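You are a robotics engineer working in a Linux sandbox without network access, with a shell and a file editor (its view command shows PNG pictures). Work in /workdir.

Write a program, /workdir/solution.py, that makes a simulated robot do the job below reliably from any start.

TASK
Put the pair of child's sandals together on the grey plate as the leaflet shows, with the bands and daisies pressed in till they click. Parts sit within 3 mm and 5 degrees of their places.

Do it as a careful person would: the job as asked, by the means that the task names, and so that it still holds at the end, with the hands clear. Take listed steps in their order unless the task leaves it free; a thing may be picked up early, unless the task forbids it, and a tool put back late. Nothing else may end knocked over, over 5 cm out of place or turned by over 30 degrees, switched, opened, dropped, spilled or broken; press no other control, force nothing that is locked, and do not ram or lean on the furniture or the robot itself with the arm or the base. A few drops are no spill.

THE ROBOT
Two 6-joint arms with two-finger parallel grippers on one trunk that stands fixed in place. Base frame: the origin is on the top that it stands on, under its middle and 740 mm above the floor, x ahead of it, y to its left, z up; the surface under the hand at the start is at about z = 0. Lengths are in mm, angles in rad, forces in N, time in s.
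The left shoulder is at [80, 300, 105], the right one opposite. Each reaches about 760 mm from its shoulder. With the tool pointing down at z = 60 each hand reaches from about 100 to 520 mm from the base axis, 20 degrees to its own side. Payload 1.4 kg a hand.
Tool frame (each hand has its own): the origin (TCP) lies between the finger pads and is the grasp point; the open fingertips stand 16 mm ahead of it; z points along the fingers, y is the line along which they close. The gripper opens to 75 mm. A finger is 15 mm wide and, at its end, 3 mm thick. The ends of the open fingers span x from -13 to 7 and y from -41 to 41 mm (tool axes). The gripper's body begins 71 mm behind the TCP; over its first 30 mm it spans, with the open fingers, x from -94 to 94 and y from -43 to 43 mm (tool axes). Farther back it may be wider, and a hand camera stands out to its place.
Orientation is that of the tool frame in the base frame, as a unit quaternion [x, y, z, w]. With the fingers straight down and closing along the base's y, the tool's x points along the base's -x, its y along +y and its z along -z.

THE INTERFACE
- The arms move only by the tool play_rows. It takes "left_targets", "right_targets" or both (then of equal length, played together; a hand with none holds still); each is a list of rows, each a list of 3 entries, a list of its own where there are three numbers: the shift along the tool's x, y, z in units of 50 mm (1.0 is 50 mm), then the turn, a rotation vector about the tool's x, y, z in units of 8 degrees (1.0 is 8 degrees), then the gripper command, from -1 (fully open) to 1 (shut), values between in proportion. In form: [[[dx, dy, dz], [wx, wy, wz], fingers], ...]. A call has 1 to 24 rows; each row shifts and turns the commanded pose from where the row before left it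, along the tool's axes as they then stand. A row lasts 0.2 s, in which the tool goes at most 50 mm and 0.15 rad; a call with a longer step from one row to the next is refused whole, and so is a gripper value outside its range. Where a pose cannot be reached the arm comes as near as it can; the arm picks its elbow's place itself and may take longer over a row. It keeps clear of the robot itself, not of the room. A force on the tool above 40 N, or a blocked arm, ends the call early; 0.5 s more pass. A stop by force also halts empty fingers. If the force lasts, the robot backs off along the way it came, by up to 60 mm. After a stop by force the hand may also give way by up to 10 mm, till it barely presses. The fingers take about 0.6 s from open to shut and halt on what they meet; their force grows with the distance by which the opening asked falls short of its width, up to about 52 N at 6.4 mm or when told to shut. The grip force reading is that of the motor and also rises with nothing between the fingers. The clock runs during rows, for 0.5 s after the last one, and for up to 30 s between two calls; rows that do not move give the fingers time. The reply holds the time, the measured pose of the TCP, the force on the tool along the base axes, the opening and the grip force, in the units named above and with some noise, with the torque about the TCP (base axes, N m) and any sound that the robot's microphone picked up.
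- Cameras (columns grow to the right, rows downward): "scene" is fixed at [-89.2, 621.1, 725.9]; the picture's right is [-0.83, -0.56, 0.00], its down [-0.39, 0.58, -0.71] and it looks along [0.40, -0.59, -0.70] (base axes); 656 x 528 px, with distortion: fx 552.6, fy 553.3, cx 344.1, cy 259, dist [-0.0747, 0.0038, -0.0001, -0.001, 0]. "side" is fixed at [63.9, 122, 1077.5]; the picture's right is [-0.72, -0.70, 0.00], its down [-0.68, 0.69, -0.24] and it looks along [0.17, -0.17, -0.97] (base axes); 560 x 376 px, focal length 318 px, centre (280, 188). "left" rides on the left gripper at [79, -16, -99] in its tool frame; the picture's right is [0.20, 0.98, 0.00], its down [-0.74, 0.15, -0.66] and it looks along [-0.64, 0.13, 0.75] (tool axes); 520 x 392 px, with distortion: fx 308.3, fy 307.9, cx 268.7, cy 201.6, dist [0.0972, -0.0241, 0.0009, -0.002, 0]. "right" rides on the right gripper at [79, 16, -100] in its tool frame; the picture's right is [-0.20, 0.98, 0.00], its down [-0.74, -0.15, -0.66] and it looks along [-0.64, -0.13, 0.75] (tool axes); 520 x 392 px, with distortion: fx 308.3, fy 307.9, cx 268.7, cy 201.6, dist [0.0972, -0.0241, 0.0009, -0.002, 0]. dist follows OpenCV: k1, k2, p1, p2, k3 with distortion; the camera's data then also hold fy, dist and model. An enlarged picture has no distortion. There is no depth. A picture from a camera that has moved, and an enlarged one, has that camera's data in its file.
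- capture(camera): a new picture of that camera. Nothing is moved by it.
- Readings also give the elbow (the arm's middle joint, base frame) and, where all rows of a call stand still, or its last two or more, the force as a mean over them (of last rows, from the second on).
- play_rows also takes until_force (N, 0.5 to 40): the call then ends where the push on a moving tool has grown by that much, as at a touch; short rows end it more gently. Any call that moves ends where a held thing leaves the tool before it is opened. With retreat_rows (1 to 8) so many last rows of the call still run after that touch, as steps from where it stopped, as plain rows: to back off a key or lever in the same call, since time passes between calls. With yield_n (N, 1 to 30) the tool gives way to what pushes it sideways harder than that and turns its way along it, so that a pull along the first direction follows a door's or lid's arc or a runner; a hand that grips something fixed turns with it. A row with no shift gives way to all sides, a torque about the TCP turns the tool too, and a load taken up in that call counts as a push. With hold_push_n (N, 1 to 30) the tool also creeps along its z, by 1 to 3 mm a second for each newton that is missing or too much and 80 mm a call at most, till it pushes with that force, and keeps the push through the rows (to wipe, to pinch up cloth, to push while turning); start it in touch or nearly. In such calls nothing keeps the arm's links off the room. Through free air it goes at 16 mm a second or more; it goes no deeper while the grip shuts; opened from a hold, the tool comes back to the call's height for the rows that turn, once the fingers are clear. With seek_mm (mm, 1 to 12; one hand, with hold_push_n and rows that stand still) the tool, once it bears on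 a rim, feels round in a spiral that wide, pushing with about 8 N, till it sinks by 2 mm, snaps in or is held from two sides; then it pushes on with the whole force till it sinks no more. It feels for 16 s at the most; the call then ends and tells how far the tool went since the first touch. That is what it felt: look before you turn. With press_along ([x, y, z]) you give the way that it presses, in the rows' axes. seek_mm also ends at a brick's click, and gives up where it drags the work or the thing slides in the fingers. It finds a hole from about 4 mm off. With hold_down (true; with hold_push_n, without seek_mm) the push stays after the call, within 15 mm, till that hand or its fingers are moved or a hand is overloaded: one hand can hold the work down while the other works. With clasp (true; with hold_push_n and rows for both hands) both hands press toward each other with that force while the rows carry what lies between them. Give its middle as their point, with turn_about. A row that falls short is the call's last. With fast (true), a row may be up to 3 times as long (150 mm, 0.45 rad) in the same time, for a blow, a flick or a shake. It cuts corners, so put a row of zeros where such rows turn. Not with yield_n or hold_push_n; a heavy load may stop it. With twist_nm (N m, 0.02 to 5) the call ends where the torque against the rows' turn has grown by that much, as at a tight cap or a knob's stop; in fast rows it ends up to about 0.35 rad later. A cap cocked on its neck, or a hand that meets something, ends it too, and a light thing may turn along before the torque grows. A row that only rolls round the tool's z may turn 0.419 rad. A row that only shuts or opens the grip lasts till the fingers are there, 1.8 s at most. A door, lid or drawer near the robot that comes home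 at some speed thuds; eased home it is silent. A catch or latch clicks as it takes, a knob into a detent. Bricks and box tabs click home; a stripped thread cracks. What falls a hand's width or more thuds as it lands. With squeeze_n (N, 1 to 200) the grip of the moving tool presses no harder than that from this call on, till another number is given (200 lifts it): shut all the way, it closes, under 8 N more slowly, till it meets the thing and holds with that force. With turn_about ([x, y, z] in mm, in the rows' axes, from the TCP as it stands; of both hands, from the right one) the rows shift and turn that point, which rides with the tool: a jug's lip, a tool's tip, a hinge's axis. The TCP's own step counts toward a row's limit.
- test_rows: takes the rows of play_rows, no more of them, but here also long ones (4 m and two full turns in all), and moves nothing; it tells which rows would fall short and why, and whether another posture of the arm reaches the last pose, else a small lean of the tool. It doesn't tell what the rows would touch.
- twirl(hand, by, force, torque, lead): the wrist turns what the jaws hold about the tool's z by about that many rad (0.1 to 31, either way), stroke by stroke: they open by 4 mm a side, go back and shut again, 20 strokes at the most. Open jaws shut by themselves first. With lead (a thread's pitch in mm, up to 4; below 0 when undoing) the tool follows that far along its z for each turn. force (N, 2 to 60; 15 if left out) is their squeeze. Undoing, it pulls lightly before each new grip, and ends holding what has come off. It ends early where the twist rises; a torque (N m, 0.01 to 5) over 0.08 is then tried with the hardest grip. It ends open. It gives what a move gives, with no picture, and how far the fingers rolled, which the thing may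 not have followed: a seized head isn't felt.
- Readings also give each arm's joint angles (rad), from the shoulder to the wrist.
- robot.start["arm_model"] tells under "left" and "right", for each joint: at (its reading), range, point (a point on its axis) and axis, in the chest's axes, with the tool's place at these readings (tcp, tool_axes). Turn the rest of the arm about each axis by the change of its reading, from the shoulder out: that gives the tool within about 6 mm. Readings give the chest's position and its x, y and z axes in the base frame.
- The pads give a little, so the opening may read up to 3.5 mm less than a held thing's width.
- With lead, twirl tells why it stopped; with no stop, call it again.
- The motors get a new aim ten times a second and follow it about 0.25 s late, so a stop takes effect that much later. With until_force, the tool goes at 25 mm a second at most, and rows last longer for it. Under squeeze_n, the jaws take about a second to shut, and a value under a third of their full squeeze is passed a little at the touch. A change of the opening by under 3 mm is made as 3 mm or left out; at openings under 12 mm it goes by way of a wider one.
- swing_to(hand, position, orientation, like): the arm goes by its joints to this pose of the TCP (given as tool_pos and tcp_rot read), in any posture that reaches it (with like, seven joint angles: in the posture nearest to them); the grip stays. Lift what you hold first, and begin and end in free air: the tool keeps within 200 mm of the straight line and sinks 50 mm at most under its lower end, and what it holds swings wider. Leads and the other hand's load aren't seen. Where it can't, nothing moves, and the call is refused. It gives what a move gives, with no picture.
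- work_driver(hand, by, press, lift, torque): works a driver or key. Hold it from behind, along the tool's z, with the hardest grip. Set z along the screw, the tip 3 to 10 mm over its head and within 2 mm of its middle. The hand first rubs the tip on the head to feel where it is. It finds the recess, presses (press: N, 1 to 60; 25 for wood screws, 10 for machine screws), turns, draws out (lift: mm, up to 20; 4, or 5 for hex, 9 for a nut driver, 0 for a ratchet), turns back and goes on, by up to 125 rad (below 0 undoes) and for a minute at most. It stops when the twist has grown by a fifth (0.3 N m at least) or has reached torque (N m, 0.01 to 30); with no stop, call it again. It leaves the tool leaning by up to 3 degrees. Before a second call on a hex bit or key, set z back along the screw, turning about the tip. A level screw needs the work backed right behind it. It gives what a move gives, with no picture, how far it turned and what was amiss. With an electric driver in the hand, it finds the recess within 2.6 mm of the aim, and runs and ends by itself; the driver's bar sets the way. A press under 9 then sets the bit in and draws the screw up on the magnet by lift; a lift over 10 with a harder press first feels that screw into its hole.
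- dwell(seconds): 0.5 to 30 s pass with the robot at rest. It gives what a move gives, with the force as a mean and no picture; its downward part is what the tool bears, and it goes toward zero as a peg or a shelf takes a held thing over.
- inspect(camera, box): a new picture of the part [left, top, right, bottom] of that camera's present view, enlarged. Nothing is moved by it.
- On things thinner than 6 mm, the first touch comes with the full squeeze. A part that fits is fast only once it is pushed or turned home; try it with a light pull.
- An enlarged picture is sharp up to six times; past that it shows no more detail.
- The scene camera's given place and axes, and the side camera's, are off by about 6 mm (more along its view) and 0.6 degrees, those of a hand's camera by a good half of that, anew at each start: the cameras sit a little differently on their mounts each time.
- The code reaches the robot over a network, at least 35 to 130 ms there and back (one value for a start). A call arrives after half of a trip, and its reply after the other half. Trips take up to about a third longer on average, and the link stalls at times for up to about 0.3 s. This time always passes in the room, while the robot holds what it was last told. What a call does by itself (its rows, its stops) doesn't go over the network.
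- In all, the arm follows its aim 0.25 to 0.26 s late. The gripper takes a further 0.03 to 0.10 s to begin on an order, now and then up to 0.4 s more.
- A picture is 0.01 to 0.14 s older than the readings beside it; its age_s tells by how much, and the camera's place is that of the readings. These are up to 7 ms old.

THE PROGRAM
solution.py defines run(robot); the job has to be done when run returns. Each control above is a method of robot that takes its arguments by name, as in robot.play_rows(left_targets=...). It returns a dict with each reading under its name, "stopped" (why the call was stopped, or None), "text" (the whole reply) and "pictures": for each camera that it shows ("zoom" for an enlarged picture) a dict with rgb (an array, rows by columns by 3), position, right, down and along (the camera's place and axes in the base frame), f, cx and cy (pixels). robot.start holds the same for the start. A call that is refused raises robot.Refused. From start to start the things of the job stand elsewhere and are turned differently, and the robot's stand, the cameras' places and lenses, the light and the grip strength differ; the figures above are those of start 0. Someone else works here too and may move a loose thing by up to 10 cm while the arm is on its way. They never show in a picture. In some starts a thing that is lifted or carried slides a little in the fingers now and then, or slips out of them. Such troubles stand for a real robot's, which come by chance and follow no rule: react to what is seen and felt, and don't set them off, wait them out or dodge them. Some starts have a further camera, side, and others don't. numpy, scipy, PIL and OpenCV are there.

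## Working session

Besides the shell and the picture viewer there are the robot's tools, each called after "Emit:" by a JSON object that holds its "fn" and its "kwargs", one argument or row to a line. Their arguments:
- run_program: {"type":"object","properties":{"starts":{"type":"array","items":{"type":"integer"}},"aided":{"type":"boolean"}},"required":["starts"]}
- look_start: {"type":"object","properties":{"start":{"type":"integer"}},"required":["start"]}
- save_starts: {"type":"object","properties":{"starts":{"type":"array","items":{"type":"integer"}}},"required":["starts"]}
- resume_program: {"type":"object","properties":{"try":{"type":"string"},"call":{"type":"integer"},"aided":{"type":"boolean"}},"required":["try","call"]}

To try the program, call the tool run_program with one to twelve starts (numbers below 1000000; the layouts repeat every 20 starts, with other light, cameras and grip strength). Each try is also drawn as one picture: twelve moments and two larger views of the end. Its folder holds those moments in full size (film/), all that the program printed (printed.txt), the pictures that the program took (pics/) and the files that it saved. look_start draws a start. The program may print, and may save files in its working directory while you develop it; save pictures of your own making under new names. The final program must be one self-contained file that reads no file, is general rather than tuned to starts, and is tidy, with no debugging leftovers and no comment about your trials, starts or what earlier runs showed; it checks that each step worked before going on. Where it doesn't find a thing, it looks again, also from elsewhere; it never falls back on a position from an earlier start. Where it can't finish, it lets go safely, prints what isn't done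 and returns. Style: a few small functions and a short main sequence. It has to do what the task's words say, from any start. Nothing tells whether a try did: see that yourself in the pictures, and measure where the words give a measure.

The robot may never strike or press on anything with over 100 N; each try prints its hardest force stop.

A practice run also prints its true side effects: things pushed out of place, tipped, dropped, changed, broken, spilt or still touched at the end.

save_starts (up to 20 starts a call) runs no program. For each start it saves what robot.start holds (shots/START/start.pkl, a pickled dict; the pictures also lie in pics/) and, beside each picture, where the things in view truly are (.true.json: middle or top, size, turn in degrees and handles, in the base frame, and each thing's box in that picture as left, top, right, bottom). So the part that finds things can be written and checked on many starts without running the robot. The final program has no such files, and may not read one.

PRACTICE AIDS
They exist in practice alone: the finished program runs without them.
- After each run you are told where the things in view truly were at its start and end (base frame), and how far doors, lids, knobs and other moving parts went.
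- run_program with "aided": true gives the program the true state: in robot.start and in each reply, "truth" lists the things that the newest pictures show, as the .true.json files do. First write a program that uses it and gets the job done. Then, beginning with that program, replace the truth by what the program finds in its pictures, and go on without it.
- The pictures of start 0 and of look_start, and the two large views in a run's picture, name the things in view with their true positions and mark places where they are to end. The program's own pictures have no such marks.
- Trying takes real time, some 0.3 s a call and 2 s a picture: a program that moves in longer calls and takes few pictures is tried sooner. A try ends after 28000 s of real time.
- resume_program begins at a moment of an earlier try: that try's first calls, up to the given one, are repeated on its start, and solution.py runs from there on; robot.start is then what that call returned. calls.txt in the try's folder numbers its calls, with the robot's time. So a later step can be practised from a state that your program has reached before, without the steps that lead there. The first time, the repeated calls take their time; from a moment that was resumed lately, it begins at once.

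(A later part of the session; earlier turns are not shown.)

```bash
cd /workdir && ls -la . src dev && wc -l src/*.py && cat build.sh && cat src/a_kin.py src/b_shapes.py
```

```text
.:
total 96
drwxr-xr-x  8 agent agent  4096 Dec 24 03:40 .
drwxr-xr-x 22 root  root   4096 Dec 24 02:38 ..
-rwxr-xr-x  1 agent agent   209 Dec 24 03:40 build.sh
drwxr-xr-x  2 agent agent  4096 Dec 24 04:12 dev
-rw-r--r--  1 agent agent   623 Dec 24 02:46 mont.py
drwxr-xr-x  2 agent agent  4096 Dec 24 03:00 pics
drwxr-xr-x 33 agent agent  4096 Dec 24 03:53 runs
drwxr-xr-x 22 agent agent  4096 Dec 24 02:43 shots
-rw-r--r--  1 agent agent   671 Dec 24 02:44 show_starts.py
-rw-r--r--  1 agent agent 51844 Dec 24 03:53 solution.py
drwxr-xr-x  2 agent agent  4096 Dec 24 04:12 src
drwxr-xr-x  3 agent agent  4096 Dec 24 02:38 start0

dev:
total 7332
drwxr-xr-x 2 agent agent    4096 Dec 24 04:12 .
drwxr-xr-x 8 agent agent    4096 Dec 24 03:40 ..
-rw-r--r-- 1 agent agent 1888877 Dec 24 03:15 D8.pkl
-rw-r--r-- 1 agent agent    8951 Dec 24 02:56 ba.pkl
-rw-r--r-- 1 agent agent     922 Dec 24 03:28 band7.pkl
-rw-r--r-- 1 agent agent     385 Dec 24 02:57 cal6.py
-rw-r--r-- 1 agent agent     601 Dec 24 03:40 e1.py
-rw-r--r-- 1 agent agent     249 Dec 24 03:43 e2.py
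-rw-r--r-- 1 agent agent    1113 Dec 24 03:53 e3.py
-rw-r--r-- 1 agent agent     975 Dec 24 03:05 e4.py
-rw-r--r-- 1 agent agent    3210 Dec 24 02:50 expbase.py
-rw-r--r-- 1 agent agent    2507 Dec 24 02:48 kin.py
-rw-r--r-- 1 agent agent     857 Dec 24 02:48 kin0.py
-rw-r--r-- 1 agent agent    1663 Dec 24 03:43 lib.py
-rw-r--r-- 1 agent agent   14506 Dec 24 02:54 obs.pkl
-rw-r--r-- 1 agent agent    1185 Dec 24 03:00 off.py
-rw-r--r-- 1 agent agent    7802 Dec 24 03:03 outline.pkl
-rw-r--r-- 1 agent agent    2576 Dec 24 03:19 sfit.py
-rw-r--r-- 1 agent agent 5400266 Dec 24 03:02 soles.pkl
-rw-r--r-- 1 agent agent     558 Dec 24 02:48 t1.py
-rw-r--r-- 1 agent agent     288 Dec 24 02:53 t2.py
-rw-r--r-- 1 agent agent    3372 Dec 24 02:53 t3.py
-rw-r--r-- 1 agent agent    2030 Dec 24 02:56 t4.py
-rw-r--r-- 1 agent agent     671 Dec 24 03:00 t5.py
-rw-r--r-- 1 agent agent     828 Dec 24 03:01 t6.py
-rw-r--r-- 1 agent agent    1593 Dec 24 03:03 t7.py
-rw-r--r-- 1 agent agent     431 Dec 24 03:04 t8.py
-rw-r--r-- 1 agent agent    1464 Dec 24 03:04 t9.py
-rw-r--r-- 1 agent agent    2419 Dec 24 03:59 tail.py
-rw-r--r-- 1 agent agent     809 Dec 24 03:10 u1.py
-rw-r--r-- 1 agent agent    1762 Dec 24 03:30 u10.py
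-rw-r--r-- 1 agent agent    2798 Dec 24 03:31 u11.py
-rw-r--r-- 1 agent agent     865 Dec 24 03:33 u12.py
-rw-r--r-- 1 agent agent    1885 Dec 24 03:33 u2.py
-rw-r--r-- 1 agent agent     634 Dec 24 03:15 u3.py
-rw-r--r-- 1 agent agent    2710 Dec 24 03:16 u4.py
-rw-r--r-- 1 agent agent    2884 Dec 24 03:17 u5.py
-rw-r--r-- 1 agent agent    1938 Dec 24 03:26 u6.py
-rw-r--r-- 1 agent agent    1100 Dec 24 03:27 u7.py
-rw-r--r-- 1 agent agent    1607 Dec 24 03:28 u8.py
-rw-r--r-- 1 agent agent    2342 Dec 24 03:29 u9.py
-rw-r--r-- 1 agent agent     183 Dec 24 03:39 v1.py
-rw-r--r-- 1 agent agent    2062 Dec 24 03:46 v2.py
-rw-r--r-- 1 agent agent    1428 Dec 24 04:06 v3.py
-rw-r--r-- 1 agent agent    1363 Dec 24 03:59 v4.py
-rw-r--r-- 1 agent agent     660 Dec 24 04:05 v5.py
-rw-r--r-- 1 agent agent     706 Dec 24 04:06 v6.py
-rw-r--r-- 1 agent agent    1779 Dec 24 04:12 v7.py

src:
total 96
drwxr-xr-x 2 agent agent  4096 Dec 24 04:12 .
drwxr-xr-x 8 agent agent  4096 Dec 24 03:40 ..
-rw-r--r-- 1 agent agent  4570 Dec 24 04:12 a_kin.py
-rw-r--r-- 1 agent agent 10981 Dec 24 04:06 b_shapes.py
-rw-r--r-- 1 agent agent 16783 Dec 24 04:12 c_vision.py
-rw-r--r-- 1 agent agent 11191 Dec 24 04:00 d_find.py
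-rw-r--r-- 1 agent agent  4706 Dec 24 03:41 e_robot.py
-rw-r--r-- 1 agent agent  3739 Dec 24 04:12 f_scene.py
-rw-r--r-- 1 agent agent  3176 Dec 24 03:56 g_survey.py
-rw-r--r-- 1 agent agent  6804 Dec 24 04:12 h_room.py
-rw-r--r-- 1 agent agent 10066 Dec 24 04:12 i_plan.py
  123 src/a_kin.py
  218 src/b_shapes.py
  366 src/c_vision.py
  189 src/d_find.py
  101 src/e_robot.py
   69 src/f_scene.py
   59 src/g_survey.py
  129 src/h_room.py
  165 src/i_plan.py
 1419 total
#!/bin/bash
# usage: build.sh [dev files...]
cd /workdir; cat src/[a-z]_*.py "$@" > solution.py; python -m pyflakes solution.py 2>/dev/null | head; python -c "import ast;ast.parse(open('solution.py').read())"
"""Puts the pair of child's sandals together on the plate, in the order of the leaflet."""
import functools
import itertools

import cv2
import numpy as np
from scipy.ndimage import gaussian_filter1d
from scipy.spatial import ConvexHull, cKDTree
from scipy.spatial.transform import Rotation

# ---------------------------------------------------------------- poses (4 x 4 matrices, mm and rad)

SIDE = {'left': 1, 'right': -1}
DEGREE = np.pi / 180


def frame(rotation=np.eye(3), position=(0, 0, 0)):
    rotation, position = np.asarray(rotation), np.asarray(position)
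    T = np.zeros(np.broadcast_shapes(rotation.shape[:-2], position.shape[:-1]) + (4, 4))
    T[..., :3, :3], T[..., :3, 3], T[..., 3, 3] = rotation, position, 1
    return T


def shift(x=0., y=0., z=0.):
    return frame(position=np.stack(np.broadcast_arrays(x, y, z), -1))


def turn(axis, angle):
    i, j = {'x': (1, 2), 'y': (2, 0), 'z': (0, 1)}[axis]
    T = np.zeros(np.shape(angle) + (4, 4)) + np.eye(4)
    T[..., i, i] = T[..., j, j] = np.cos(angle)
    T[..., j, i] = np.sin(angle)
    T[..., i, j] = -T[..., j, i]
    return T


def inv(T):
    R = np.swapaxes(T[..., :3, :3], -1, -2)
    return frame(R, -(R @ T[..., :3, 3:])[..., 0])


def nudge(v):
    return frame(Rotation.from_rotvec(np.array(v[3:], float)).as_matrix(), v[:3])


def six(T):
    """The shift and the rotation vector of a pose."""
    return np.r_[T[:3, 3], Rotation.from_matrix(T[:3, :3]).as_rotvec()]


def apply(T, points):
    points = np.asarray(points, float)
    return points @ np.swapaxes(T[..., :3, :3], -1, -2) + (T[..., None, :3, 3] if T.ndim > 2 else T[:3, 3])


def length(v):
    return np.linalg.norm(v, axis=-1)


def unit(v):
    return v / (length(v)[..., None] + 1e-12)


def twists(T):
    """How shifts and turns along a frame's own axes move things in the base frame."""
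    R = T[:3, :3]
    return np.block([[R, np.cross(T[:3, 3], R.T).T], [np.zeros((3, 3)), R]])


# ---------------------------------------------------------------- the arms' kinematics

LIMITS = np.array([[-2.583, 3.019], [-1.535, 2.059], [0.40, 3.054], [-1.535, 1.535], [0.035, 3.106], [-2.059, 2.059]])
UPPER_ARM, FOREARM, WRIST = 264.05, (245., 60.), 74.
FLANGE = shift(166.3, 0, -44) @ turn('y', np.pi / 2)
MASSES = ((1, (0, 0, 132), 1.), (2, (122, 0, 50), .8), (3, (50, 0, 0), .4), (4, (0, 0, 0), .35), (5, (70, 0, -10), .6))


def links(side, q):
    """The frames of the six joints and of the tool."""
    s, q = SIDE[side], np.moveaxis(q, -1, 0)
    steps = [shift(60, 300 * s, 105) @ turn('z', -s * q[0]), shift(20) @ turn('y', q[1]),
             shift(z=UPPER_ARM) @ turn('y', q[2] - np.pi / 2), shift(FOREARM[0], 0, FOREARM[1]) @ turn('y', q[3]),
             shift(WRIST) @ turn('z', s * (q[4] - np.pi / 2)), turn('x', -s * q[5]), FLANGE]
    return list(itertools.accumulate(steps, np.matmul))


def inverse(side, T):
    """The joint angles for tool poses; not a number where a pose is too far away."""
    s, F = SIDE[side], T @ inv(FLANGE)
    x, y, z = np.moveaxis(F[..., :3, 3] - (60, 300 * s, 105), -1, 0)
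    azimuth = np.arctan2(y, x)
    R = turn('z', -azimuth) @ F
    pitch, yaw = np.arctan2(-R[..., 2, 0], R[..., 0, 0]), np.arcsin(np.clip(R[..., 1, 0], -1, 1))
    pitch = np.where(pitch < -np.pi / 2, pitch + 2 * np.pi, pitch)
    roll = np.arctan2(-R[..., 1, 2], R[..., 1, 1])
    out, up, fore = np.hypot(x, y) - 20 - WRIST * np.cos(pitch), z + WRIST * np.sin(pitch), np.hypot(*FOREARM)
    c = (out ** 2 + up ** 2 - UPPER_ARM ** 2 - fore ** 2) / (2 * UPPER_ARM * fore)
    bend = np.arccos(np.where(abs(c) <= 1, c, np.nan))
    shoulder = np.arctan2(out, up) - np.arctan2(fore * np.sin(bend), UPPER_ARM + fore * c)
    elbow = bend + np.arctan2(FOREARM[1], FOREARM[0])
    return np.stack([-s * azimuth, shoulder, elbow, pitch - shoulder - elbow + np.pi / 2,
                     s * yaw + np.pi / 2, -s * roll], -1)


def slack(q):
    """How far the nearest joint is from its end."""
    return np.nan_to_num(np.minimum(q - LIMITS[:, 0], LIMITS[:, 1] - q).min(-1), nan=-1.)


def joint_twists(side, q):
    s = SIDE[side]
    axes = zip(links(side, q), (2, 1, 1, 1, 2, 0), (-s, 1, 1, 1, s, -s))
    return np.array([sign * np.r_[np.cross(T[:3, 3], T[:3, i]), T[:3, i]] for T, i, sign in axes]).T


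def weight_torques(side, q):
    frames, J = links(side, q), joint_twists(side, q)
    torques = np.zeros(6)
    for k, centre, mass in MASSES:
        rise = J[2] + np.cross(J[3:].T, apply(frames[k], centre))[:, 2]
        torques[:k + 1] -= 0.00981 * mass * rise[:k + 1]
    return torques


# ---------------------------------------------------------------- the shapes of the things (left sandal; x to the toe)

OUTLINE = np.array([
    (104.9, 6.8), (100.4, 15.3), (96, 19.9), (87.8, 26.2), (78.6, 31.4), (70.7, 34.9), (61.4, 37.3), (50.4, 39),
    (35.6, 40.4), (27, 39.9), (14.1, 38.2), (4.1, 36.4), (-7.7, 33.3), (-15.8, 32.3), (-25.7, 32), (-43.7, 30.2),
    (-51.7, 29.5), (-65.6, 29.5), (-76.6, 29.9), (-82.5, 28.8), (-93.5, 25.2), (-98.8, 21.1), (-101.8, 17.8),
    (-104.8, 10.9), (-104.9, -7.9), (-102, -15.6), (-96.2, -21.6), (-89, -25.2), (-77.7, -27.9), (-67.6, -27.8),
    (-58.6, -27.4), (-27.7, -24.1), (-16.7, -23.7), (-8.8, -24.9), (9, -31.5), (23, -36.4), (33.9, -39.4),
    (42.1, -40.1), (54.2, -40.1), (62.2, -39.8), (70.3, -38.5), (77.4, -36.4), (88.4, -31.4), (95.2, -26.9),
    (101.2, -20.9), (104.9, -13.6)])
HOLES = np.array([(-71.1, 1.35), (52.55, -.8), (-6.1, 27.4), (-6.2, -19.1), (33.8, 33.9), (33.55, -32.8),
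                  (68.6, 27.6), (76.3, -31.7)])
PINS = np.array([(-103, 23.6), (-103, -21.8), (93.5, 28.2), (97, -30.8)])
THICKNESS = {'tread': 7., 'cork': 14., 'footbed': 5.}
PLATE_TOP, SOLE_OFFSET, RAIL_TOP = 8., 49.1, 16.
ARCHES = {'instep': (2, 28.58, 19.4, 26.4), 'middle': (4, 34.04, 8.8, 22.), 'toe': (6, 29.85, 5.6, 16.1)}
COLOURS = {'instep': 'teal', 'middle': 'yellow', 'toe': 'pink', 'daisy': 'pale'}
BAND_WIDTH, BAND_WALL, PEG_LENGTH, SOCKET_TOP = 16., 3.15, 12., 29.5
PETAL, DAISY_THICKNESS, DAISY_PEG = (7.2, 5.2), 6., 6.
FINGER = np.array([(16, 5, -4.5, 1.3, 1.3), (14.5, 6.6, -6.5, 2.1, 2.1), (-4.5, 7.6, -25, 4.95, 7.7),
                   (-30, 8.6, -53, 11.5, 17), (-46, 9.3, -98, 16, 24), (-66, 10, -99, 20, 25)])


def circle(radius, n=16):
    angles = np.arange(n) * 2 * np.pi / n
    return radius * np.c_[np.cos(angles), np.sin(angles)]


def rectangle(x0, x1, y0, y1):
    return np.array([(x1, y1), (x0, y1), (x0, y0), (x1, y0)], float)


def at_height(outline, z):
    return np.c_[outline, np.full(len(outline), z)]


def prism(outline, bottom, top):
    return np.array([at_height(outline, bottom), at_height(outline, top)])


def spindle(centre, profile):
    return np.array([at_height(circle(radius, 12) + centre, z) for radius, z in profile])


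def along(start, end, spacing):
    n = int(np.ceil(length(end - start) / spacing))
    return start + (np.arange(n)[:, None] + .5) / n * (end - start)


def fill(polygon, spacing):
    """Points that cover a flat polygon and its border."""
    border = np.vstack([polygon] + [along(a, b, spacing) for a, b in zip(polygon, np.roll(polygon, -1, 0))])
    first = unit(polygon[1] - polygon[0])
    axes = np.array([first, unit(np.cross(first, np.cross(polygon, np.roll(polygon, -1, 0)).sum(0)))])
    flat = ((polygon - polygon[0]) @ axes.T).astype(np.float32)
    grid = itertools.product(*[np.arange(a + spacing / 2, b, spacing) for a, b in zip(flat.min(0), flat.max(0))])
    inner = [p for p in grid if cv2.pointPolygonTest(flat, p, False) > 0]
    return np.vstack([border, polygon[0] + np.reshape(inner, (-1, 2)) @ axes])


def thin_out(points, spacing):
    return points[np.unique(np.round(points / spacing), axis=0, return_index=True)[1]]


def painted_rim(outline, z, spacing):
    """Edge points of a figure on a level face: place, direction, outward, two faces' normals, way to a twin edge."""
    points, up = at_height(outline, z), np.array([0, 0, 1.])
    sense = np.sign(cv2.contourArea(outline.astype(np.float32), oriented=True))
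    return np.array([(p, unit(b - a), sense * np.cross(unit(b - a), up), up, up * 0, up * 0)
                     for a, b in zip(points, np.roll(points, -1, 0)) for p in along(a, b, spacing)])


def slab_rim(outline, thickness, spacing):
    """The upper and the lower edge of a slab, which can be mistaken for each other."""
    upper, lower = painted_rim(outline, thickness, spacing), painted_rim(outline, 0, spacing)
    upper[:, 5, 2], lower[:, 5, 2], lower[:, 3] = -thickness, thickness, lower[:, 2]
    return np.vstack([upper, lower])


class Shape:
    """A solid made of stacks of rings, with the coloured rims and the holes that a camera can find on it."""

    def __init__(self, pieces, spacing, rims=(), holes=()):
        self.faces, self.spacing, self.rims, self.holes = [], spacing, list(rims), np.reshape(holes, (-1, 4))
        for rings in pieces:
            faces = [rings[0][::-1], rings[-1]]
            faces += [np.array([a[i - 1], a[i], b[i], b[i - 1]]) for a, b in zip(rings, rings[1:]) for i in range(len(a))]
            volume = sum(face[0] @ np.cross(face, np.roll(face, -1, 0)).sum(0) for face in faces)
            self.faces += [face if volume > 0 else face[::-1] for face in faces]
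        self.normals = unit(np.array([np.cross(face, np.roll(face, -1, 0)).sum(0) for face in self.faces]))
        self.corners = np.vstack(self.faces)
        self.ends = np.cumsum([len(face) for face in self.faces])
        self.cloud = thin_out(np.vstack([fill(face, spacing) for face in self.faces]), spacing * .7)
        self.centre = self.cloud.mean(0)
        self.radius = length(self.corners - self.centre).max()

    def edges(self):
        seen, points = {}, []
        for face, normal in zip(self.faces, self.normals):
            for a, b in zip(face, np.roll(face, -1, 0)):
                other = seen.get((tuple(b), tuple(a)))
                seen[tuple(a), tuple(b)] = normal
                if other is not None and other @ normal < .9999:
                    points += [(p, unit(b - a), unit(normal + other), normal, other, p * 0)
                               for p in along(a, b, self.spacing)]
        return np.array(points)


def sole_shape(kind, side):
    outline, holes, top = OUTLINE * (1, SIDE[side]), HOLES * (1, SIDE[side]), THICKNESS[kind]
    slab = prism(outline, 0, top)
    if kind == 'tread':
        posts = [spindle(hole, [(4, top), (4, 22), (2, 25)]) for hole in holes[:2]]
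        return Shape([slab] + posts, 4, [('white', slab_rim(outline, top, 4))])
    radii = [4.15] * 2 + [2. if kind == 'cork' else 2.7] * 6
    rims = [('bright', slab_rim(outline, top, 4))] if kind == 'footbed' else []
    return Shape([slab], 4, rims, np.c_[at_height(holes, top), radii])


def peg_places(kind, side):
    """The two pegs of a band in the frame of the sole."""
    first = ARCHES[kind][0]
    return HOLES[first:first + 2] * (1, SIDE[side])


def arch(kind, side, n=25):
    """The middle line of a band's arch and the outward normals along it."""
    _, across, middle, rise = ARCHES[kind]
    span = np.diff(peg_places(kind, side), axis=0)[0]
    angles = np.linspace(-1, 1, n) * np.arccos((2 - middle) / rise)
    y, z = across * np.sin(angles), middle + rise * np.cos(angles)
    normals = unit(np.c_[0 * y, np.sin(angles) / across, np.cos(angles) / rise])
    return np.c_[y * span[0] / span[1], y, z], normals


def band_shape(kind, side):
    line, normals = arch(kind, side)
    section = rectangle(-1, 1, -1, 1) * (BAND_WIDTH / 2, BAND_WALL / 2)
    pegs = peg_places(kind, side) - peg_places(kind, side).mean(0)
    pieces = [np.array([[p + (u, 0, 0) + v * normal for u, v in section] for p, normal in zip(line, normals)])]
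    pieces += [prism(rectangle(-8, 8, -3.7, 3.7) + peg, 0, 2.5) for peg in pegs]
    if kind == 'toe':
        pieces.append(prism(rectangle(-5.9, 5.9, -5.9, 5.9), line[:, 2].max(), SOCKET_TOP))
    leather = Shape(pieces, 2)
    pieces += [spindle(peg, [(.6, -PEG_LENGTH), (2, 3.5 - PEG_LENGTH), (2, 0)]) for peg in pegs]
    shape = Shape(pieces, 2, [(COLOURS[kind], leather.edges())], [(0, 0, SOCKET_TOP, 2)] if kind == 'toe' else ())
    shape.coloured = leather
    return shape


def daisy_shape():
    angles = np.linspace(-1.28, 1.28, 8)[:-1]
    petal = np.c_[PETAL[0] + PETAL[1] * np.cos(angles), PETAL[1] * np.sin(angles)]
    outline = np.vstack([petal @ turn('z', (k + .5) * np.pi / 3)[:2, :2].T for k in range(6)])
    flower = prism(outline, 0, DAISY_THICKNESS)
    eye = spindle((0, 0), [(4.5, DAISY_THICKNESS), (4, DAISY_THICKNESS + 1.5)])
    petals, rim = Shape([flower], 2), Shape([eye], 1.5).edges()
    rims = [('white', slab_rim(outline, DAISY_THICKNESS, 2)), ('pale', petals.edges()), ('eye', rim)]
    shape = Shape([flower, eye, spindle((0, 0), [(.8, -DAISY_PEG), (2, -3.5), (2, 0)])], 2, rims)
    shape.coloured = petals
    return shape


def plate_shape():
    slab = prism(rectangle(-117.2, 117.2, -99.1, 99.1), -PLATE_TOP, 0)
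    prints = np.vstack([painted_rim((OUTLINE + (0, SOLE_OFFSET)) * (1, s), 0, 4) for s in (1, -1)])
    pins = [spindle((pin + (0, SOLE_OFFSET)) * (1, s), [(3.7, 0), (3.5, 4), (1, 8)]) for pin in PINS for s in (1, -1)]
    shape = Shape([slab] + pins, 4, [('dark', prints), ('grey', Shape([slab], 6).edges())])
    return shape


def board_shape(side):
    """A parts board with its rails and holders, in the frame of the cork platform that lies on it."""
    blocks = [(-108, 192, -154, 156, 8), (120, 133, -56, -43, 21)]
    blocks += [(169, 188, y0, y1, 22) for y0, y1 in ((80, 138), (-30, 41), (-144, -66))]
    blocks += [(x, x + 9, y - half, y + half, RAIL_TOP) for y in (-100, 0, 100) for x, half in ((-74, 16), (41, 25))]
    return Shape([prism(rectangle(*block[:4]) * (1, SIDE[side]), -RAIL_TOP, block[4] - RAIL_TOP) for block in blocks], 4)


def leaflet_shape():
    sheet = apply(turn('y', -60 * DEGREE), prism(rectangle(0, 297, -210, 210), -2, 0))
    shape = Shape([sheet], 4)
    shape.rims = [('pale', shape.edges()[::3])]
    return shape


def finger_rings(sign, opening=0.):
    """A finger as sections across the tool's z."""
    return np.array([at_height(np.array([(front, thin), (back, thick), (back, 0), (front, 0)]) * (1, sign), z)
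                     for z, front, back, thin, thick in FINGER]) + (0, sign * opening * .507, 0)


def finger_shape(sign):
    shape = Shape([finger_rings(sign)[:3]], 1)
    edges = shape.edges()
    shape.rims = [('dark', edges[edges[:, 0, 2] > -3])]
    return shape


def gripper_pieces(side, opening):
    """The corners of the convex pieces of a gripper: the fingers, their guide, the motor and the camera."""
    def box(*ranges):
        return np.array(list(itertools.product(*ranges)), float)

    y = -16 * SIDE[side]
    fingers = [np.vstack(finger_rings(sign, opening)[part]) for sign in (1, -1) for part in ([0, 1, 2], [2, 3], [3, 4, 5])]
    return fingers + [box((-100, 11), (-43, 43), (-63, -92)), box((-100, -8), (-37, 37), (-92, -185)),
                      box((-10, 90), (y - 14, y + 14), (-112, -145)), box((68, 108), (y - 18, y + 18), (-90, -130))]


def make_shapes():
    shapes = {'plate': plate_shape(), 'leaflet': leaflet_shape(), 1: finger_shape(1), -1: finger_shape(-1)}
    for side in SIDE:
        shapes.update({(kind, side): sole_shape(kind, side) for kind in THICKNESS})
        shapes.update({(kind, side): band_shape(kind, side) for kind in ARCHES})
        shapes.update({('daisy', side): daisy_shape(), ('board', side): board_shape(side)})
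    return shapes
```

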